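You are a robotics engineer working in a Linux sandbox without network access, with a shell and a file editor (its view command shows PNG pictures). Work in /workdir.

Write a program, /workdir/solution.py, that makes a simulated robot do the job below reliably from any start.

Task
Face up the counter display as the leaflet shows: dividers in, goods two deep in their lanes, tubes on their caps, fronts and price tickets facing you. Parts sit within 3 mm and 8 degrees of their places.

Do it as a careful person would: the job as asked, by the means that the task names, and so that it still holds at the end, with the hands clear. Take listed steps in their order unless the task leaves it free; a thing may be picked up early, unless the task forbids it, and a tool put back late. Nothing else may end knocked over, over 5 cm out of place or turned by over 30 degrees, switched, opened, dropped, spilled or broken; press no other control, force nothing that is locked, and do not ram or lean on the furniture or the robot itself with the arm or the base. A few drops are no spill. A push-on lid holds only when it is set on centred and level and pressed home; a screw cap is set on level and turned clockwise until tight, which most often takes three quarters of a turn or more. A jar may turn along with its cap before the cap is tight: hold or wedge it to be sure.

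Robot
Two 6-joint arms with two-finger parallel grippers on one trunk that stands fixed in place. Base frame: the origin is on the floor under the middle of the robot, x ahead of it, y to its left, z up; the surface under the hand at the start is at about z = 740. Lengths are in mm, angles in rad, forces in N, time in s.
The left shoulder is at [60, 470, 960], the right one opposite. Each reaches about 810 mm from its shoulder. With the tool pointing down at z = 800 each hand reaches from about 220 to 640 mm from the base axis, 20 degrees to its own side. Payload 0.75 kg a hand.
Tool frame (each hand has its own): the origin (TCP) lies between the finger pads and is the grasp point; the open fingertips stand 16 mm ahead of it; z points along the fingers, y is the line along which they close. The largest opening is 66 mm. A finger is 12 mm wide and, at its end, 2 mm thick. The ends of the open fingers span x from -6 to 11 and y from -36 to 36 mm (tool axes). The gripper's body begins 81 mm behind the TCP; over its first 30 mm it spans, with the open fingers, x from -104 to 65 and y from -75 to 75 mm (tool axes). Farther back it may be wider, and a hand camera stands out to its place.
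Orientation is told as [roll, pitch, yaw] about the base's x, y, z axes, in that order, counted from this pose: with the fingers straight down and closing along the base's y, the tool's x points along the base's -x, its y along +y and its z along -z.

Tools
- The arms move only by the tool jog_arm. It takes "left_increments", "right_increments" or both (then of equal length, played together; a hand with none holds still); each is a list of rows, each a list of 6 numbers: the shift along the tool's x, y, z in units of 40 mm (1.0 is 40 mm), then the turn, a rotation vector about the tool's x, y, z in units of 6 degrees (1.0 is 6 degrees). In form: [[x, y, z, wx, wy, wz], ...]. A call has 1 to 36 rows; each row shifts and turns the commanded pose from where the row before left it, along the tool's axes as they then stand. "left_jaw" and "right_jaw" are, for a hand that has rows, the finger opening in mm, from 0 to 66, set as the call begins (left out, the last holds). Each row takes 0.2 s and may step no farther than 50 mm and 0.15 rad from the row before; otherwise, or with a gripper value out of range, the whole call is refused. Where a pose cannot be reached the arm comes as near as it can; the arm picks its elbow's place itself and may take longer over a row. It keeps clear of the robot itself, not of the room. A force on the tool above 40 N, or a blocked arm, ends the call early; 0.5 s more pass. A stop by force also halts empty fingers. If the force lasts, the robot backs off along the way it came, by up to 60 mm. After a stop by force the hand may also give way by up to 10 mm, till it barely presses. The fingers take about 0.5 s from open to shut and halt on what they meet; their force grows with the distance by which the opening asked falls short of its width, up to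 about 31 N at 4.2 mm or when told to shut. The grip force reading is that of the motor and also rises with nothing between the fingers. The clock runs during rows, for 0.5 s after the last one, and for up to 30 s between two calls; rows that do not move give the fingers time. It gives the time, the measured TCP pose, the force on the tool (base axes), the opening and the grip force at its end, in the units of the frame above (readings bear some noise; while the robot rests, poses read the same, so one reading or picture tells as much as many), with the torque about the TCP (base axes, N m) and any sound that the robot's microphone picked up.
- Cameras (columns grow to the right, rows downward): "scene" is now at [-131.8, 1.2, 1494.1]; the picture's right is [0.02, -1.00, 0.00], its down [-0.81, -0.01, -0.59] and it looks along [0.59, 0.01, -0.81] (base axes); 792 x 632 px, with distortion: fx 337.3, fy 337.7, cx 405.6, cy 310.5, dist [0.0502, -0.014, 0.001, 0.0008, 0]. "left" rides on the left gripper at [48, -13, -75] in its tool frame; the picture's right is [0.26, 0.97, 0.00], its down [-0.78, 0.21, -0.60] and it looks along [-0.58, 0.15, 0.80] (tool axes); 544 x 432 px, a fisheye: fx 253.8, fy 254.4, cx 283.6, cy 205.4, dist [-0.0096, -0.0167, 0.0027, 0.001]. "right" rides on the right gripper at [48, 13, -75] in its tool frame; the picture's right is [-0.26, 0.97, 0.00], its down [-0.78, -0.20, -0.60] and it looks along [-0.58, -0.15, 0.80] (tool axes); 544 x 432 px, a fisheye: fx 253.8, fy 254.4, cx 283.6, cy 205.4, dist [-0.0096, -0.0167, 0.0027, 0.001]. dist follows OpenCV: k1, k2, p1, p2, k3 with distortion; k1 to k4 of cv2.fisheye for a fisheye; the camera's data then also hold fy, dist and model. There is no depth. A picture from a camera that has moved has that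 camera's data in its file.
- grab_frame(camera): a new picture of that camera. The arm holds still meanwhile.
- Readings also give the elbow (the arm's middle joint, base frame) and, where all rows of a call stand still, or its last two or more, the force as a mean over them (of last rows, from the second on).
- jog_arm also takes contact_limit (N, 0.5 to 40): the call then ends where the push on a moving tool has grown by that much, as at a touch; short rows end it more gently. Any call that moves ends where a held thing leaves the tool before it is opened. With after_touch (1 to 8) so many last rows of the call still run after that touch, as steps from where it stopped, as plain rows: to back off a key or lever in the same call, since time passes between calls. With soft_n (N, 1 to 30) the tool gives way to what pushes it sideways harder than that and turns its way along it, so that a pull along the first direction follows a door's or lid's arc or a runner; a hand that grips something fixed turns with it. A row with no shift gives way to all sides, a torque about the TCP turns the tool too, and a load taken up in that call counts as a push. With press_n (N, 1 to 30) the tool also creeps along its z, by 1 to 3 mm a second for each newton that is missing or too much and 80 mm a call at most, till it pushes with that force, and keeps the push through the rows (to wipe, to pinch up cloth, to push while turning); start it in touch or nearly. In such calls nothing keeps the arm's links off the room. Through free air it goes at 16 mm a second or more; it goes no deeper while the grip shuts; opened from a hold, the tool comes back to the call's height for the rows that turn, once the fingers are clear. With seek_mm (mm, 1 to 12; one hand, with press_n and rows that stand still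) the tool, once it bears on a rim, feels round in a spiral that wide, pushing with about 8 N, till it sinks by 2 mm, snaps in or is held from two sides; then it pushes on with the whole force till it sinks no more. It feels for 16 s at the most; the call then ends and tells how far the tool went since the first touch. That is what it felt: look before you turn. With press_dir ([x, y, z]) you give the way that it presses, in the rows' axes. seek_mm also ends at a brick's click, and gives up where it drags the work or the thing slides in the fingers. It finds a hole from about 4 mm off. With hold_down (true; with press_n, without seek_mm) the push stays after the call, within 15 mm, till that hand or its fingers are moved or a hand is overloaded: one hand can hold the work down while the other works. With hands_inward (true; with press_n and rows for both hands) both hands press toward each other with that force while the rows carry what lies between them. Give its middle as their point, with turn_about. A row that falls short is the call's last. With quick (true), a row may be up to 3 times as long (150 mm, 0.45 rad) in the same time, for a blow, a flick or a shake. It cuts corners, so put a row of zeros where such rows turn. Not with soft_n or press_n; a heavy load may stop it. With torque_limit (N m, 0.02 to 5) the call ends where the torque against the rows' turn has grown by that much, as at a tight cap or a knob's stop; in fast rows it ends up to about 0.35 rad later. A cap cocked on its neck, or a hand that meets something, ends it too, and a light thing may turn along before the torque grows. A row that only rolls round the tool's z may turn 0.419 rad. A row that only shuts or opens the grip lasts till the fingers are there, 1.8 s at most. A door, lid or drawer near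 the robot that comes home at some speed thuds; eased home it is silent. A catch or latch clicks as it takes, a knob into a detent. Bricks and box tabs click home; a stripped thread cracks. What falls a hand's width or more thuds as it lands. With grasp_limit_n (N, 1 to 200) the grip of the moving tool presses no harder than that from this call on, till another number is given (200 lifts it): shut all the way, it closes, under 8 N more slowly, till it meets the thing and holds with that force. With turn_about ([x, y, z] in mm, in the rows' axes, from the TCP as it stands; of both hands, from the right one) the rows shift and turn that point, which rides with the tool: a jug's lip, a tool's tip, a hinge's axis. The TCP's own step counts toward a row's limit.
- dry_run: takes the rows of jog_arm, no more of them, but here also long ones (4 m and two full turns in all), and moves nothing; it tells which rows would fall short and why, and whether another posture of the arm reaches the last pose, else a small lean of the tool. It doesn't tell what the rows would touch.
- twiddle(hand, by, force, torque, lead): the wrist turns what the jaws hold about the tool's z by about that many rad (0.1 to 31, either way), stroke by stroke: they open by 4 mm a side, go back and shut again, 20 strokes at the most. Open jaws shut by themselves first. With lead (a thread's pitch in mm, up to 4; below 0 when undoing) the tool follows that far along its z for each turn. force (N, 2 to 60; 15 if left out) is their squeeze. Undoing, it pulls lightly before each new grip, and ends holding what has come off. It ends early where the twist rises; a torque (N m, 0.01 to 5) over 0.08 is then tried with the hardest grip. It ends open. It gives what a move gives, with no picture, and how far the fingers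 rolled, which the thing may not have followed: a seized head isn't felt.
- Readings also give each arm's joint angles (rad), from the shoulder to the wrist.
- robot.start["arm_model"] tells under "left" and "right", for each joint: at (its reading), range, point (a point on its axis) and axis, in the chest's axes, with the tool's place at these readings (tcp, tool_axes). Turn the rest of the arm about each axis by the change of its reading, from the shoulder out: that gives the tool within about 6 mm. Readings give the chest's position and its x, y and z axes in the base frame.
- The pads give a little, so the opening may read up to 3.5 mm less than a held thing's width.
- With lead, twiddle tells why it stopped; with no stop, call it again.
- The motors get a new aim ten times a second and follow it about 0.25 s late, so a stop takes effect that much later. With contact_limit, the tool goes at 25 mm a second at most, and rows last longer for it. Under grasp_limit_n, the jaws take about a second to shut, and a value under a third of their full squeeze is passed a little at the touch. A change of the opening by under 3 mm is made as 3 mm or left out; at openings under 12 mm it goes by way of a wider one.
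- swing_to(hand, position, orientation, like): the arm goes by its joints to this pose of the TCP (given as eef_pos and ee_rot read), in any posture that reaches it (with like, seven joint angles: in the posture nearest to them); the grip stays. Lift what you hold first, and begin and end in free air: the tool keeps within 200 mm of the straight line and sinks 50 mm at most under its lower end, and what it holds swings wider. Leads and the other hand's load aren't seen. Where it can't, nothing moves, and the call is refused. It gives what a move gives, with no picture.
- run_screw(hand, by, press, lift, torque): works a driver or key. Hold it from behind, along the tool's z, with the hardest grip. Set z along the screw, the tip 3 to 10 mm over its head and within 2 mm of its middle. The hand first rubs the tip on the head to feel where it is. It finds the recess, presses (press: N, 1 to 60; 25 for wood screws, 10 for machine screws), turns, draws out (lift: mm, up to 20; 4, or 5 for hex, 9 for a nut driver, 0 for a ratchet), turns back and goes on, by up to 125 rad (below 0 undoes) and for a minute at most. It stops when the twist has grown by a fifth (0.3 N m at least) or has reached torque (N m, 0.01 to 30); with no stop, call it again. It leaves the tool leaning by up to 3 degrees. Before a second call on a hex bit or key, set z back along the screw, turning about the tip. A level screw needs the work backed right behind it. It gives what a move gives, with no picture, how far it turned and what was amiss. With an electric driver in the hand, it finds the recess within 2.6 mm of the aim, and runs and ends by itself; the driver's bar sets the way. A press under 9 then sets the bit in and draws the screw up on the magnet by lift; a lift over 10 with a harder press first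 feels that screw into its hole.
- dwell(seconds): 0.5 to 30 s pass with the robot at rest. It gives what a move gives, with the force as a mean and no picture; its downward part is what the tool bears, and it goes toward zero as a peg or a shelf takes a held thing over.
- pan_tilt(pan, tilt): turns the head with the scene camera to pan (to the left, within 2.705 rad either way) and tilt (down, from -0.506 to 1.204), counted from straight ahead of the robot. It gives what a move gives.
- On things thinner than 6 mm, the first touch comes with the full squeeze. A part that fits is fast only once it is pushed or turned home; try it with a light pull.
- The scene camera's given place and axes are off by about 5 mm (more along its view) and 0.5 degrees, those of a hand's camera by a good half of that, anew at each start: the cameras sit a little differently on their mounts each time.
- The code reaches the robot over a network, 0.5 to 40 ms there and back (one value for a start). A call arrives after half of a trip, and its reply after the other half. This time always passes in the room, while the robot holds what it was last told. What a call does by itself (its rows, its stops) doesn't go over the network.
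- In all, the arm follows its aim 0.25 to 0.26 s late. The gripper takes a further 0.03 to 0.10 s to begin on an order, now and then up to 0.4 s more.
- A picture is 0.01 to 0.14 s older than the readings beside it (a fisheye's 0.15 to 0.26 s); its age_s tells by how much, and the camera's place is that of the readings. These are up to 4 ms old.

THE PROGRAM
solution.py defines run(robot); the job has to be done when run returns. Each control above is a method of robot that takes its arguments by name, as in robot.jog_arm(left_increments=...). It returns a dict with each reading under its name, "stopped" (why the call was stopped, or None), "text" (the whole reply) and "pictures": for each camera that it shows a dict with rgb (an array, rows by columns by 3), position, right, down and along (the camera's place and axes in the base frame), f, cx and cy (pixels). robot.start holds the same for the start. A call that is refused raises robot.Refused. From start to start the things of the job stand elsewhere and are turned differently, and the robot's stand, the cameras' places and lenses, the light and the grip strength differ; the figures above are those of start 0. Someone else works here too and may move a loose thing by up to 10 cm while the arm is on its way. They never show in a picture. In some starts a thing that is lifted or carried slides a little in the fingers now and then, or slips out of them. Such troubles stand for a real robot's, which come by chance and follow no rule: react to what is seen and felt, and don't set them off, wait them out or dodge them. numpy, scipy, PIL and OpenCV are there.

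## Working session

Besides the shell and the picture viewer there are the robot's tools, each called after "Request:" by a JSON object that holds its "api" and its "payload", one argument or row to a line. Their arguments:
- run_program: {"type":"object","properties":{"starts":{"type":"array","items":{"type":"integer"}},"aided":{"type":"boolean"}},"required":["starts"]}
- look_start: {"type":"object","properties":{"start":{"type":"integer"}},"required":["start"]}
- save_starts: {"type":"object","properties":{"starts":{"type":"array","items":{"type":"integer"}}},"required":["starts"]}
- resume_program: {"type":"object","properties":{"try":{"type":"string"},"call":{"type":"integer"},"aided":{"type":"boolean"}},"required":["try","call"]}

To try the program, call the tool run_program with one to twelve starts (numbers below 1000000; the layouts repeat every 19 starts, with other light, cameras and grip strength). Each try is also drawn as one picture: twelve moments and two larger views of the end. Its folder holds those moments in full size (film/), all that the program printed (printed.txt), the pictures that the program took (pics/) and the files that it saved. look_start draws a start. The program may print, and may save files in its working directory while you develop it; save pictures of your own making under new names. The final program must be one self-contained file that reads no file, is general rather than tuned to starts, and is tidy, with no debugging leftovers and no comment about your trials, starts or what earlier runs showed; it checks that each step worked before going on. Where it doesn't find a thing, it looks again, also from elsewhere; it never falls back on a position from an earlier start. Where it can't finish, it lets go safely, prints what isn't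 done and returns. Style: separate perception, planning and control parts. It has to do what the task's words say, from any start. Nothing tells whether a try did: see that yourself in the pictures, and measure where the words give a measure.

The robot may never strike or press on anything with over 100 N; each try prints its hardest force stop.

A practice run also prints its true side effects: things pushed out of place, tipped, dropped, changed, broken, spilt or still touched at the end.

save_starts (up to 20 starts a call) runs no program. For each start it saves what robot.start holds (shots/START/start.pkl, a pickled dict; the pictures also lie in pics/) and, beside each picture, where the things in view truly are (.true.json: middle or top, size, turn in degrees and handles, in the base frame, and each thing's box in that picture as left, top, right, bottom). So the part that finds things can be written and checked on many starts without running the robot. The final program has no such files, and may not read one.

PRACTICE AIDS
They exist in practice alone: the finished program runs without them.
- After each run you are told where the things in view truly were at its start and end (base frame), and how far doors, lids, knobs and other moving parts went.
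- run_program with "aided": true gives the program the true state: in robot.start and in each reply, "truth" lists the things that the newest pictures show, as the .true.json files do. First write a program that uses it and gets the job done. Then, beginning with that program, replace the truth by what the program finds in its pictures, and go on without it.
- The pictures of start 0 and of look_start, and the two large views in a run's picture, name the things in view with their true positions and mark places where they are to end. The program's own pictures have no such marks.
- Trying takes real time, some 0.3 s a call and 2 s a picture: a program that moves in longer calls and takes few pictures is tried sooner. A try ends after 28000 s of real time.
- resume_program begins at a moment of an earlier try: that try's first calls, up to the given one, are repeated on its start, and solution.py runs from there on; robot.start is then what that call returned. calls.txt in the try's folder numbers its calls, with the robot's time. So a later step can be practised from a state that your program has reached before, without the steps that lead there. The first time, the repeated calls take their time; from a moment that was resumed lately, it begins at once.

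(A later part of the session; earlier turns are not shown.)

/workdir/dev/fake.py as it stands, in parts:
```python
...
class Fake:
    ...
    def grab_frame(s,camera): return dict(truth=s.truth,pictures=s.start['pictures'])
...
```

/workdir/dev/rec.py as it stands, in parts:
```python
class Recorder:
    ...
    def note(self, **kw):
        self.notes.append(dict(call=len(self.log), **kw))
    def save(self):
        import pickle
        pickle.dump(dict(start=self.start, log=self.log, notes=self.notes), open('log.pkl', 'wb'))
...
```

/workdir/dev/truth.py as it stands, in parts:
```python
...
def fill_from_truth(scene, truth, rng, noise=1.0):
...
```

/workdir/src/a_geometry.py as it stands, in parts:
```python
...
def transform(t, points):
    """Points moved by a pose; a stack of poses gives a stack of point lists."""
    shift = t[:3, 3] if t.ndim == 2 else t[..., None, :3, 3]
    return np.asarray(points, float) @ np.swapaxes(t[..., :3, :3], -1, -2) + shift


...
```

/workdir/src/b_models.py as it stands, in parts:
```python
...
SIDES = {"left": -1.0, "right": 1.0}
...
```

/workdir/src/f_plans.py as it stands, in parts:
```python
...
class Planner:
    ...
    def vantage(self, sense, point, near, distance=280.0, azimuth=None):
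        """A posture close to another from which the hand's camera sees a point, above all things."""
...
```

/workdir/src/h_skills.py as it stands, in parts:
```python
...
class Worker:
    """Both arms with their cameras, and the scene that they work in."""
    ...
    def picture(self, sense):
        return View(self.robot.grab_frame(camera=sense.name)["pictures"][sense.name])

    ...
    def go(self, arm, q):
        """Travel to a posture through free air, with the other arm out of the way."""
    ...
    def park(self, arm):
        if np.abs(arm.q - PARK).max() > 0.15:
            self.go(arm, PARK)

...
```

```bash
cd /workdir && for f in bx.sh ed.py truth.py spy.py rec.py e5.py e9.py fake.py t2.py lib.py q.py; do echo "=== $f"; cat dev/$f; done; ls runs
```

```text
=== bx.sh
#!/bin/bash
cd /workdir; cat src/*.py dev/rec.py "${@/#/dev/}" > solution.py
=== ed.py
def sub(f,a,b):
    f='/workdir/'+f; s=open(f).read(); assert s.count(a)==1,(f,a,s.count(a)); open(f,'w').write(s.replace(a,b))
=== truth.py


KINDS = {k.name: k for k in (DIVIDER,) + GOODS + TICKETS}
def true_pose(t):
    return standing(*t['centre'][:2], t['foot_top_z'][0] if 'foot_top_z' in t else t['centre'][2] - t['size'][2] / 2, (t['yaw'] + 90) * DEG)
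def fill_from_truth(scene, truth, rng, noise=1.0):
    b = [t for t in truth if t['name'] == 'blue price ticket'][0]['centre']
    scene.display.local = standing(b[0], 50 * round((b[1] - 42.5) / 50), 740); scene.belief.reset(scene.display, 2 * RESTING * [1, 1, 1, 1, 1, .1])
    scene.backdrop = [Body(Shape([block((460, 700), (-650, 650), (0, 400), WALL_COLOUR, False)]), pose(), scene.display)]
    for t in truth:
        if t['name'] == 'leaflet':
            pts = [(x, y, z) for x in (-210, 210) for y, z in ((-97, 0), (97, 0), (60, 265), (70, 265))]
            scene.backdrop.append(Body(Shape([Solid(pts, (250, 250, 250), False)]), standing(*t['centre'][:2], 740, t['yaw'] * DEG)))
        elif t['name'] in KINDS:
            scene.add(KINDS[t['name']], nudged(true_pose(t), rng.normal(size=6) * RESTING * noise), 2.5 * RESTING)
=== spy.py


import time
def fm(v, k=1): return ' '.join('%5.1f' % (x * k) for x in v)
def last(robot): return next((e['reply'] for e in robot.log[::-1] if 't' in e.get('reply', {})), robot.start)
def short(b): return ''.join(w[0] for w in b.kind.name.split()) if isinstance(b, Thing) else 'D'
def describe(hop):
    g = hop.grasp.pose; z = g[:3, 2]
    return '%-18s %s -> %-16s (%4.0f %4.0f %4.0f) %s h%3.0f tilt %2.0f az %4.0f cost %.1f' % (hop.thing.kind.name, np.round(hop.thing.pose[:2, 3]), hop.place.name if hop.place else 'spot', *hop.goal[:2, 3], yaw_of(hop.goal) / DEG, hop.hand[0], g[2, 3], np.arccos(-z[2]) / DEG, np.arctan2(-g[0, 1], g[1, 1]) / DEG + 180, hop.cost)
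def truth_error(robot, scene, thing):
    tr = [t for t in robot.log[-1]['reply'].get('truth', []) if t['name'] == thing.kind.name]
    if not tr: return ''
    t = min(tr, key=lambda t: np.linalg.norm(t['centre'] - thing.centre))
    return 'err %s yaw %5.1f tilt %s/%.1f' % (fm(thing.centre - t['centre']), wrap(yaw_of(thing.pose) - (t['yaw'] + 90) * DEG, thing.kind.period) / DEG, t.get('tilt'), tilt_of(thing.pose) / DEG)
def spy(robot, worker):
    scene = worker.scene; observe = scene.observe; worker.focus = None
    def watched(sense, view, *a, **k):
        t0 = time.time(); before = sense.body.pose; seen = observe(sense, view, *a, **k); d = difference(sense.body.pose, before); f = worker.focus
        robot.note(kind='pic', hand=sense.name, camera=view.pose, gain=view.gain, tool=sense.body.pose, gap=worker.arms[sense.name].gap if sense.name in SIDES else 0, display=scene.display.pose, things=[(t.kind.name, t.pose, t.missing) for t in scene.things])
        extra = ''
        if f is not None:
            extra = truth_error(robot, scene, f) + ' at %s' % fm((inverse(scene.display.pose) @ f.pose)[:3, 3])
            if f.carrier is not None:
                e = difference(f.local, inverse(worker.grasp.pose)); extra += ' in hand %s|%s' % (fm(transform(f.local, worker.grasp.pose[:3, 3])), fm(e[3:], 1 / DEG))
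        print('  #%d %s d %.1f/%.1f [%s] %s %.1fs' % (len(robot.log), sense.name[0], np.linalg.norm(d[:3]), np.linalg.norm(d[3:]) / DEG, ' '.join('%s%s%.0f' % ('*' if b is f else '', short(b), 100 * v) for b, v in seen.items() if b is f or v < .5 or b is scene.display), extra, time.time() - t0))
        return seen
    scene.observe = watched
    for name in ('pick', 'put'):
        def wrapped(arm, hop, f=getattr(worker, name), name=name):
            worker.focus, worker.grasp = hop.thing, hop.grasp
            if name == 'pick': print('#%d t=%.0f' % (len(robot.log), last(robot)['t']), describe(hop))
            f(arm, hop)
            if name == 'pick': print('  holds: gap %.1f (width %.1f) grip %.1f' % (arm.gap, hop.grasp.width, last(robot)[arm.hand + '_grasp_force']))
            elif hop.place: print('  placed: off %.1f mm %.1f deg' % tuple(np.array(scene.offset(hop.thing, hop.place)) / [1, DEG]))
        setattr(worker, name, wrapped)
=== rec.py


class Recorder:
    def __init__(self, robot):
        self._r, self.log, self.start, self.Refused = robot, [], robot.start, robot.Refused
        self.notes = []
    def __getattr__(self, name):
        f = getattr(self._r, name)
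        def call(**kw):
            e = dict(name=name, kw=kw); self.log.append(e)
            try: e['reply'] = f(**kw)
            except self.Refused as x:
                e['refused'] = str(x); print('REFUSED', name, x); raise
            if e['reply'].get('stopped'): print('STOPPED', len(self.log), name, e['reply']['stopped'])
            return e['reply']
        return call
    def note(self, **kw):
        self.notes.append(dict(call=len(self.log), **kw))
    def save(self):
        import pickle
        pickle.dump(dict(start=self.start, log=self.log, notes=self.notes), open('log.pkl', 'wb'))
np.set_printoptions(precision=2, suppress=True, linewidth=170)
=== e5.py


def run(robot):
    robot = Recorder(robot)
    try:
        w = Worker(robot); sc = w.scene; spy(robot, w)
        fill_from_truth(sc, robot.start['truth'], w.rng)
        for a in w.arms.values(): w.park(a)
        sc.things = []; fill_from_truth(sc, robot.grab_frame(camera='scene')['truth'], w.rng); print(len(sc.things), 'things')
        for a in w.arms.values():
            for az in (0, 1.0, -1.0):
                q = w.planner.vantage(a.sense, transform(sc.display.pose, (100, 0, 30)), a.q, 330, az)
                if q is not None: w.go(a, q); w.look(a)
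        for step in (1, 2, 3):
            for n in range(10):
                jobs = [(t, p) for p in PLACES if p.step == step and not any(t.place is p for t in sc.things) for t in sc.things if t.kind is p.kind and t.place is None]
                hops = w.planner.first_hops(jobs) if jobs else []
                if not hops: break
                hop = hops[0]; a = w.arms[hop.hand]
                w.pick(a, hop); w.put(a, hop)
    except Trouble as e: print('TROUBLE', e)
    finally: robot.save()
=== e9.py


import dataclasses
def run(robot):
    robot = Recorder(robot)
    try:
        w = Worker(robot); sc = w.scene; spy(robot, w); pl = w.planner
        fill_from_truth(sc, robot.start['truth'], w.rng)
        for a in w.arms.values(): w.park(a)
        sc.things = []; fill_from_truth(sc, robot.grab_frame(camera='scene')['truth'], w.rng); print(len(sc.things), 'things')
        a = w.arms['left']
        for az in (0, -1.0):
            w.go(a, pl.vantage(a.sense, transform(sc.display.pose, (100, 150, 30)), a.q, 330, az)); w.look(a)
        t = min(sc.things, key=lambda t: np.linalg.norm(t.pose[:2, 3] - (311, 129))); wide, thick = tube_section(92, 70, 200)
        def across(a): return 2 * np.hypot(wide * np.cos(a * DEG), thick * np.sin(a * DEG))
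        def body(az): return 'body %d' % az, [g for b in (az, -az, 180 + az, 180 - az) for g in grasps_at((0, 0, 92), (b,), (62, 68, 75), 66, across(b))]
        def crimp(tilt, z, tw, gap): return 'crimp %d tw %d' % (tilt, tw), [dataclasses.replace(g, twist=s * tw * DEG, gap=gap) for s in (1, -1) for g in grasps_at((0, 0, z), (90, -90), (tilt,), 28, 6)]
        tests = [crimp(0, 203, 0, 28), body(30), crimp(62, 194, 0, 28), body(45), crimp(62, 194, 35, 56), body(0), crimp(80, 194, 35, 56), body(60), crimp(25, 201, 35, 44), body(15), crimp(0, 208, 0, 28)]
        def source(G, at):
            src = pl.access(dataclasses.replace(t.kind, grasps=[dataclasses.replace(g, pose=standing(0, 0, 0, g.twist) @ g.pose) for g in G]), at, 30, sc.bodies(but=[t])); src.costs[1] = np.inf; return src
        for (name, G), (_, N) in zip(tests, tests[1:] + tests[:1]):
            print('==', name); B = sc.bodies(but=[t]); kt = dataclasses.replace(t.kind, grasps=G); src = source(G, t.pose)
            kind = t.kind; t.kind = kt
            hops = [h for x, y in ((560, 420), (610, 430), (520, 440)) for yaw in np.arange(0, 360, 15) * DEG for at in [standing(x, y, 740, yaw)] for h in [pl.hop(t, None, src, pl.access(kt, at, 30, B), source(N, at).costs.min())] if h]
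            t.kind = kind
            if not hops: print('no hop'); continue
            hop = min(hops, key=lambda h: h.cost); hop.place = None
            try: w.pick(a, hop)
            except Trouble as e:
                print('TROUBLE', e, a.gap)
                if t.carrier is None: a.set_jaw(66); a.slide(a.pose @ pose(None, (0, 0, -90))); continue
                tr = min([x for x in robot.log[-1]['reply']['truth'] if x['name'] == kind.name], key=lambda x: np.linalg.norm(x['centre'] - t.centre))
                t.local = t.local @ standing(0, 0, 0, wrap((tr['yaw'] + 90) * DEG - yaw_of(t.pose))); sc.belief.reset(t, 3 * freedom(t)); w.look(a)
            w.put(a, hop); t.place = None
    except Trouble as e: print('TROUBLE', e)
    finally: robot.save()
=== fake.py
import sys, pickle, json, time, numpy as np
sys.path.insert(0,'/workdir'); import solution as S
from scipy.spatial.transform import Rotation
class Fake:
    class Refused(Exception): pass
    def __init__(s, st):
        s.start=pickle.load(open(f'/workdir/shots/{st}/start.pkl','rb')); tr={}
        for c in ('scene','left','right'):
            for t in json.load(open(f'/workdir/shots/{st}/pics/000_{c}.true.json'))['things']: tr[(t['name'],*t['centre'])]=t
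        s.start['truth']=s.truth=list(tr.values()); s.K={h:S.Kinematics(h) for h in S.SIDES}
        s.q={h:np.delete(np.array(s.start[h+'_joint angles']),2) for h in S.SIDES}; s.n=0; s.t=0; s.gap={h:66. for h in S.SIDES}
    def reply(s):
        s.n+=1; r={'stopped':None,'truth':s.truth,'t':s.t}
        for h in s.q:
            T=s.K[h].tool(s.q[h]); r[h+'_eef_pos']=T[:3,3]; r[h+'_ee_rot']=Rotation.from_matrix(T[:3,:3]@S.TOOL_DOWN).as_euler('xyz'); r[h+'_joint angles']=np.insert(s.q[h],2,0); r[h+'_finger_gap']=s.gap[h] or s.width; r[h+'_grasp_force']=0
        return r
    def swing_to(s,hand,position,orientation,like): s.q[hand]=np.delete(np.array(like),2); s.t+=1.5; return s.reply()
    def grab_frame(s,camera): return dict(truth=s.truth,pictures=s.start['pictures'])
    def jog_arm(s,**kw):
        for h in s.q:
            s.gap[h]=kw.get(h+'_jaw',s.gap[h])
            for row in kw.get(h+'_increments',[]):
                row=np.array(row); T=s.K[h].tool(s.q[h])@S.pose(S.turn(row[3:]*6*S.DEG),row[:3]*40); o=s.K[h].solve(T); s.q[h]=o[np.argmin(np.abs(o-s.q[h]).max(1))]; s.t+=.2
        s.t+=.5
        return s.reply()
if __name__=='__main__':
    S.SAG_PER_TORQUE*=0; S.SAG_PER_LOAD*=0; S.Scene.observe=lambda s,*a,**k:{t:1 for t in s.things}; _p=S.Worker.pick
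    def pick(s,arm,hop): f.width=hop.grasp.width; _p(s,arm,hop)
    S.Worker.pick=pick; t=time.time(); f=Fake(int(sys.argv[1])); S.run(f); print(f.n,'calls',f.t,'s sim',time.time()-t,'s')
=== t2.py
exec(open('lib.py').read()); exec(open('truth.py').read())
import sys
def start_truth(st):
    tr={}
    for c in ('scene','left','right'):
        for t in json.load(open(f'/workdir/shots/{st}/pics/000_{c}.true.json'))['things']: tr[(t['name'],*t['centre'])]=t
    return list(tr.values())
def describe(sc,hop):
    g=hop.grasp.pose; z=g[:3,2]; goal=inverse(sc.display.pose)@hop.target.pose; m=Kinematics(hop.hand); B=sc.bodies(but=[hop.thing])
    room=[Mover(m,B,hop.grasp.gap).clearance(v.postures).min() for v in (hop.source,hop.target)]
    return '%-19s %-13s -> %-16s (%4.0f %4.0f %4.0f) %s h%3.0f tilt %2.0f az %3.0f lift %3.0f tw %3.0f lean %2.0f room %2.0f %2.0f cost %4.1f'%(hop.thing.kind.name,np.round(hop.thing.pose[:2,3]),hop.place.name if hop.place else 'spot',*goal[:2,3],yaw_of(goal)/DEG,hop.hand[0],g[2,3],np.arccos(-z[2])/DEG,np.arctan2(-g[0,1],g[1,1])/DEG%180,hop.source.lift,hop.source.twist/DEG,tilt_of(goal)/DEG,*room,hop.cost)
def why(sc,pl,t,p):
    out=''
    for B in (sc.bodies(but=(t,)),[b for b in sc.bodies() if not isinstance(b,Thing) or b.place],[sc.display,sc.table]):
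        out+=' | src %s tgt %s'%(pl.exit(t,B).costs.min((1,2)),pl.entry(p,B).costs.min((1,2)))
    print('     ',t.kind.name,np.round(t.pose[:2,3]),round(yaw_of(t.pose)/DEG),p.name,out)
PARK=np.array([-0.6,-0.6,1.9,0,1.5,0])
if __name__=='__main__':
  for st in map(int,sys.argv[1:]):
    rng=np.random.default_rng(0); sc=Scene(); fill_from_truth(sc,start_truth(st),rng,0); pl=Planner(sc,rng); print('start',st,len(sc.things),sc.display.pose[:2,3]); N=0; T0=time.time(); Q={h:PARK for h in SIDES}
    for step in (1,2,3,4):
        for n in range(14):
            t0=time.time(); jobs=[(t,p) for p in PLACES if p.step==step and not any(t.place is p for t in sc.things) for t in sc.things if t.kind is p.kind and t.place is None]
            if not jobs: break
            hops=pl.next_hops(jobs)
            if not hops:
                print('  STUCK')
                for t,p in jobs: why(sc,pl,t,p)
                t,p=jobs[0]; t.local=sc.where(p); t.place=p; continue
            h=hops[0]; N+=1; t1=time.time(); m=Kinematics(h.hand)
            r1=Mover(m,sc.bodies(),h.grasp.gap).route(Q[h.hand],h.source.postures[OUTSIDE],rng)
            r2=Mover(m,sc.bodies(but=[h.thing]),h.grasp.width,h.thing.kind.cloud,inverse(h.grasp.pose)).route(h.source.postures[GATE],h.target.postures[GATE],rng)
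            Q={k:PARK for k in SIDES}; Q[h.hand]=h.target.postures[OUTSIDE]
            print('  ',describe(sc,h),'%.1fs'%(t1-t0),*['NOROUTE' if r is None else len(r) for r in (r1,r2)],'%.1fs'%(time.time()-t1),flush=True); h.thing.local=sc.where(h.place) if h.place else h.target.pose; h.thing.place=h.place
    print('hops',N,'%.0fs'%(time.time()-T0))
=== lib.py
import glob, pickle, json, time, os
for _f in sorted(glob.glob('/workdir/src/*.py')): exec(compile(open(_f).read(), _f, 'exec'))
np.set_printoptions(precision=2, suppress=True, linewidth=170)
def load(run):
    return pickle.load(open(glob.glob(f'/workdir/runs/{run:03d}_*')[0]+'/log.pkl','rb')) if isinstance(run,int) else pickle.load(open(run+'/log.pkl','rb'))
def tile(ims,name,n=3):
    ims=list(ims)
    while len(ims)%n: ims.append(np.zeros_like(ims[0]))
    cv2.imwrite('/workdir/v/'+name,np.vstack([np.hstack(ims[i:i+n]) for i in range(0,len(ims),n)]))
def overlay(view,sets,scale=2):
    im=cv2.resize(np.clip(view.rgb[:,:,::-1]*view.gain[::-1],0,255).astype(np.uint8),None,fx=scale,fy=scale,interpolation=cv2.INTER_CUBIC)
    for e in sets:
        px=view.pixels(transform(e.body.pose,e.points))
        for i,p in enumerate(px):
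            c=(0,255,255)
            if e.found is not None:
                r=abs((p-e.found[i])@e.normals[i]); c=(0,220,0) if r<1.2*e.noise[i] and e.weight[i]>.3 else (0,0,255) if e.weight[i]>.3 else (255,0,255)
            cv2.circle(im,tuple(np.rint(((p+.5)*scale-.5)*8).astype(int)),8,c,-1,cv2.LINE_AA,3)
    return im
def show(view,tracked,bodies,scale=2,reach=2):
    sets=[expected_edges(view,b,bodies) for b in tracked]
    for e in sets: match_edges(view,e,reach*e.noise)
    return overlay(view,sets,scale)
def read_pose(r,h): return pose(Rotation.from_euler('xyz',r[h+'_ee_rot']).as_matrix()@TOOL_DOWN,r[h+'_eef_pos'])
def upright(view,at,fov=60,size=(260,400),im=None):
    eye=view.pose[:3,3]; z=unit(np.array(at)-eye); x=unit(np.cross(z,UP)); y=np.cross(z,x); f=size[1]/2/np.tan(fov*DEG/2)
    u,v=np.meshgrid(np.arange(size[0])-size[0]/2,np.arange(size[1])-size[1]/2)
    px=view.pixels(eye+u[...,None]*x+v[...,None]*y+f*z)
    return np.clip(view.sample(px)[:,:,::-1],0,255).astype(np.uint8).copy()
fm=lambda v,k=1:' '.join('%6.1f'%(x*k) for x in v)
exec(open('/workdir/dev/truth.py').read())
def replay(L,call):
    n=[n for n in L['notes'] if n['kind']=='pic' and n['call']==call][0]
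    v=View(L['log'][call-1]['reply']['pictures'][n['hand']]); v.pose=n['camera']; v.gain=n['gain']
    B=[Body(DISPLAY,n['display'])]+[Body(KINDS[k].shape,p) for k,p,m in n['things'] if not m]
    al=B+[Body(TABLE,n['display'])]+([Body(hand_shape(round(n['gap'])),n['tool'])] if n['hand']!='scene' else [])
    return v,B,al
def pics(run,calls,n=3,scale=1,name='a.png',dots=True):
    L=load(run); ims=[]
    for c in calls:
        v,B,al=replay(L,c); im=show(v,B if dots else [],al,scale); im=cv2.resize(im,(int(544*scale),int(432*scale))); cv2.putText(im,str(c),(4,22),0,.7,(0,255,255),2); ims.append(im)
    tile(ims,name,n)
def calls(run,a,b):
    L=load(run)
    for i in range(a,b+1):
        e=L['log'][i-1]; r=e.get('reply',{}); h=e['kw'].get('hand') or e['kw'].get('camera') or [k for k in e['kw'] if 'incr' in k][0].split('_')[0]
        if e['name']=='grab_frame': print(i,'pic'); continue
        if not r: print(i,e); continue
        print(i,e['name'][:5],h[0],len(e['kw'].get(h+'_increments',[])),e['kw'].get(h+'_jaw',''),'pos',fm(r[h+'_eef_pos']),'rot',fm(r[h+'_ee_rot'],57.3),'F',fm(r[h+'_force']),'gap',r[h+'_finger_gap'],r[h+'_grasp_force'],r['stopped'] or '',r.get('sound',''))
def truth_at(L,call):
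    tr=[]
    for e in L['log'][:call][::-1]:
        if 'reply' in e and e['name']=='grab_frame': return e['reply']['truth']
def single(L,call,name,near,spread=3,fix=None):
    v,B,al=replay(L,call); D=B[0]; b=min([b for b in B if b.shape is KINDS[name].shape],key=lambda b:np.linalg.norm((inverse(D.pose)@b.pose)[:2,3]-near[:2]))
    c0=v.pose; b0=D.pose@standing(*near); hand=al[-1]; m=inverse(c0)@hand.pose
    if fix: fix(B)
    def place(x): v.pose=nudged(c0,x[:6]); hand.local=v.pose@m; b.local=nudged(b0,x[6:])
    f=align([(v,[D,b],al)],place,np.diag(np.r_[1.5,1.5,1.5,.005,.005,.005,RESTING*spread]**2),0,(2,1,.4,0,0))
    return f,v,b,D,al
def plot(series,size=(320,260),title=''):
    im=np.full((size[1],size[0],3),255,np.uint8); P=np.vstack([np.c_[x,y] for x,y in series]); lo,hi=P.min(0),P.max(0); sp=np.maximum(hi-lo,1e-6); lo=lo-.08*sp; sp=sp*1.16
    to=lambda p:np.rint(np.c_[(p[:,0]-lo[0])/sp[0]*size[0],size[1]-(p[:,1]-lo[1])/sp[1]*size[1]]).astype(np.int32)
    for k in (0,1):
        st=10**np.floor(np.log10(sp[k]/3)); st*=[1,2,5][int(np.searchsorted([2,5],sp[k]/3/st))]
        for v in np.arange(np.ceil(lo[k]/st),(lo[k]+sp[k])/st)*st:
            p=np.array([lo,lo+sp]); p[:,k]=v; a,b=to(p); cv2.line(im,tuple(a),tuple(b),(220,220,220)); cv2.putText(im,'%g'%round(v,4),(int(a[0])+1,int(a[1])-2),0,.35,(90,90,90))
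    for (x,y),c in zip(series,[(200,0,0),(0,0,220),(0,150,0),(0,140,220),(160,0,160),(0,0,0)]*5):
        p=to(np.c_[x,y]); cv2.polylines(im,[p],False,c,1,cv2.LINE_AA)
        for q in p: cv2.circle(im,tuple(q),2,c,-1)
    cv2.putText(im,title,(60,14),0,.5,(0,0,0)); cv2.rectangle(im,(0,0),size,(0,0,0)); return im
=== q.py
import sys; exec(open('/workdir/dev/lib.py').read()); exec(sys.argv[1])
002_start11
003_start7
004_start18
005_start0
006_start2
007_start2
008_start2
009_start2
010_start2
011_start2
012_start2
013_start2
```

View /workdir/start0/pics/000_scene.png

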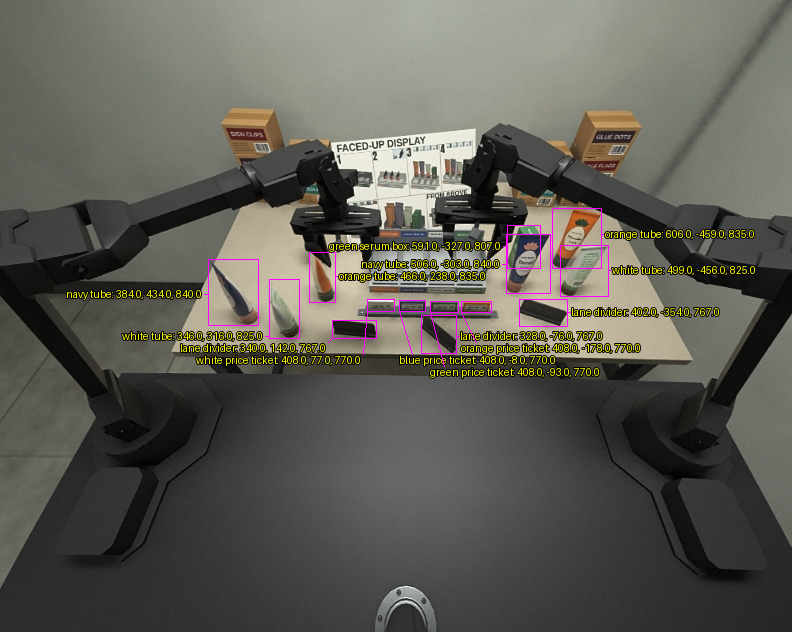

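```bash
cd /workdir/dev && OMP_NUM_THREADS=1 python q.py "
for s in range(19):
    st=pickle.load(open(f'/workdir/shots/{s}/start.pkl','rb')); p=st['pictures']['scene']
    tr=json.load(open(f'/workdir/shots/{s}/pics/000_scene.true.json'))['things']
    b=[t for t in tr if t['name']=='blue price ticket']; l=[t for t in tr if t['name']=='leaflet']
    print(s,st['head pan, tilt'] if 'head pan, tilt' in st else list(st), np.round(p['position']), round(p['f']), p['rgb'].shape, b and b[0]['centre'], l and (l[0]['centre'],l[0]['yaw']), np.round(st['left_eef_pos']),np.round(st['right_eef_pos']), sorted(set(t['name'] for t in tr)-set(KINDS)))
"; head -c 1500 /workdir/v/truth.txt
```

```text
0 [0.017, 0.941] [-132.    1. 1494.] 337 (632, 792, 3) [408.0, -8.0, 770.0] [] [ 329.  130. 1032.] [ 336. -113. 1048.] []
1 [0.054, 0.836] [-126.    4. 1502.] 331 (632, 792, 3) [408.0, 43.0, 770.0] [] [ 330.  128. 1048.] [ 266. -116. 1091.] []
2 [-0.131, 0.77] [-123.  -11. 1508.] 362 (632, 792, 3) [358.0, -107.0, 770.0] [] [337. 108. 994.] [ 299. -190. 1123.] []
3 [0.082, 1.021] [-137.    6. 1488.] 301 (632, 792, 3) [358.0, 143.0, 770.0] [] [ 335.  252. 1104.] [353. -30. 993.] []
4 [0.162, 0.894] [-130.   13. 1498.] 386 (632, 792, 3) [358.0, 142.0, 770.0] [] [ 293.  200. 1104.] [ 344.  -83. 1039.] []
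5 [-0.124, 0.721] [-121.  -11. 1512.] 378 (632, 792, 3) [408.0, -108.0, 770.0] [] [350.  52. 993.] [ 358. -217. 1064.] []
6 [-0.019, 0.824] [-125.   -2. 1503.] 398 (632, 792, 3) [408.0, -57.0, 770.0] [] [ 362.  210. 1034.] [ 334. -118.  995.] []
7 [-0.206, 0.946] [-134.  -15. 1494.] 316 (632, 792, 3) [358.0, -258.0, 770.0] [] [ 290.   18. 1049.] [ 392. -323. 1092.] []
8 [-0.052, 0.682] [-119.   -5. 1515.] 323 (632, 792, 3) [408.0, -8.0, 770.0] [] [ 322.  148. 1026.] [ 272. -101. 1060.] []
9 [-0.035, 0.796] [-124.   -3. 1506.] 398 (632, 792, 3) [358.0, -58.0, 770.0] [] [ 347.   72. 1029.] [ 368. -198. 1021.] []
10 [-0.016, 0.841] [-126.   -1. 1502.] 398 (632, 792, 3) [408.0, -8.0, 770.0] [] [ 334.  114. 1018.] [ 262. -126. 1100.] []
11 [-0.045, 0.824] [-125.   -4. 1503.] 397 (632, 792, 3) [408.0, -8.0, 770.0] [] [ 344.   84. 1018.] [ 318. -155. 1054.] []
12 [0.019, 0.894] [-129.    1. 1498.] 406 (632, 792, 3) [358.0, -58.0, 770.0] [] [ 267.  114. 1090.] [ 267. -113. 1080.] []
13 [0.073, 0.78] [-123.    6. 1507.] 328 (632, 792, 3) [408.0, 92.0, 770.0] [] [ 310.  172. 1059.] [ 269. -107. 1071.] []
14 [0.201, 0.953] [-134.   15. 1493.] 356 (632, 792, 3) [358.0, 142.0, 770.0] [] [ 387.  321. 1052.] [ 338. -104.  994.] []
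15 [0.22, 0.782] [-124.   19. 1506.] 324 (632, 792, 3) [358.0, 142.0, 770.0] [] [ 331.  256. 1085.] [ 350.  -52. 1033.] []
16 [0.091, 0.859] [-127.    7. 1500.] 315 (632, 792, 3) [358.0, 142.0, 770.0] [] [ 370.  247. 1058.] [350. -58. 993.] []
17 [0.227, 0.798] [-126.   19. 1506.] 356 (632, 792, 3) [358.0, 142.0, 770.0] [] [ 313.  165. 1082.] [344. -82. 993.] []
18 [-0.218, 0.916] [-132.  -17. 1496.] 358 (632, 792, 3) [358.0, -108.0, 770.0] [] [ 350.   49. 1014.] [ 348. -305. 1024.] []
--- 0
   blue price ticket [408.0, -8.0, 770.0] [70.0, 5.0, 52.0] -90.0 0 
   green price ticket [408.0, -93.0, 770.0] [70.0, 5.0, 52.0] -90.0 0 
   green serum box [591.0, -327.0, 807.0] [50.0, 44.0, 135.0] -168.0 0 
   green serum box [612.0, 288.0, 807.0] [50.0, 44.0, 135.0] 22.0 0 
   lane divider [328.0, -76.0, 767.0] [16.0, 110.0, 55.0] 135.0 0 
   lane divider [340.0, 142.0, 767.0] [16.0, 110.0, 55.0] -6.0 0 
   lane divider [402.0, -354.0, 767.0] [16.0, 110.0, 55.0] -23.0 0 
   navy tube [384.0, 434.0, 840.0] [70.0, 47.0, 200.0] -134.0 0 
   navy tube [506.0, -303.0, 840.0] [70.0, 47.0, 200.0] -92.0 0 
   orange price ticket [408.0, -178.0, 770.0] [70.0, 5.0, 52.0] -90.0 0 
   orange tube [466.0, 238.0, 835.0] [67.0, 47.0, 190.0] 28.0 0 
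   orange tube [606.0, -459.0, 835.0] [67.0, 47.0, 190.0] -111.0 0 
   white price ticket [408.0, 77.0, 770.0] [70.0, 5.0, 52.0] -90.0 0 
   white tube [346.0, 316.0, 825.0] [66.0, 47.0, 170.0] -166.0 0 
   white tube [499.0, -456.0, 825.0] [66.0, 47.0, 170.0] 97.0 0 
--- 1
   blue price ticket [408.0, 43.0, 770.0] [70.0, 5.0, 52.0] -90.0 0 
   green price ticket [408.0, -42.0, 770.0] [70.0, 5.0, 52.0] -90.0 0 
   green serum box [350.0, 395.0, 807.0] [50.0, 44.0, 135.0] 176.0 0 
   green serum box [681.0, -467.0, 807.0] [50.0, 44.0, 135.0] 57.0 0 
   lane divider [330.0, 83.0, 767.0] [16.0, 110.0, 55.0] 26.0 0 
   lane divider [346.0, -231.0, 767.0] [16.0, 110.0, 55.0] 100.0 0 
   lane divider [450.0, -35.0, 767.0] [16.0, 110.0, 55.0
```

```bash
cd /workdir && cat > dev/e10.py <<'EOF'


def run(robot):
    robot = Recorder(robot)
    try:
        w = Worker(robot); sc = w.scene; pl = w.planner
        fill_from_truth(sc, robot.start['truth'], w.rng)
        for a in w.arms.values(): w.park(a)
        robot.pan_tilt(pan=0.0, tilt=0.9)
        sc.things = []; fill_from_truth(sc, robot.grab_frame(camera='scene')['truth'], w.rng); print(len(sc.things), 'things')
        for a in w.arms.values():
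            s = -SIDES[a.hand]
            for point, dist, az in ((transform(sc.display.pose, (100, 0, 30)), 330, None), ((400, 220 * s, 800), 330, None), ((450, 480 * s, 800), 330, None), ((640, 280 * s, 800), 330, None)):
                q = pl.vantage(a.sense, np.array(point, float), a.q, dist, az)
                if q is None: print('no vantage', point); continue
                w.go(a, q); w.picture(a.sense); robot.note(kind='raw', hand=a.hand, motors=a.sense.motors)
        print('calls', len(robot.log))
    except Trouble as e: print('TROUBLE', e)
    finally: robot.save()
EOF
dev/bx.sh truth.py spy.py e10.py
```

```text
(no output)
```

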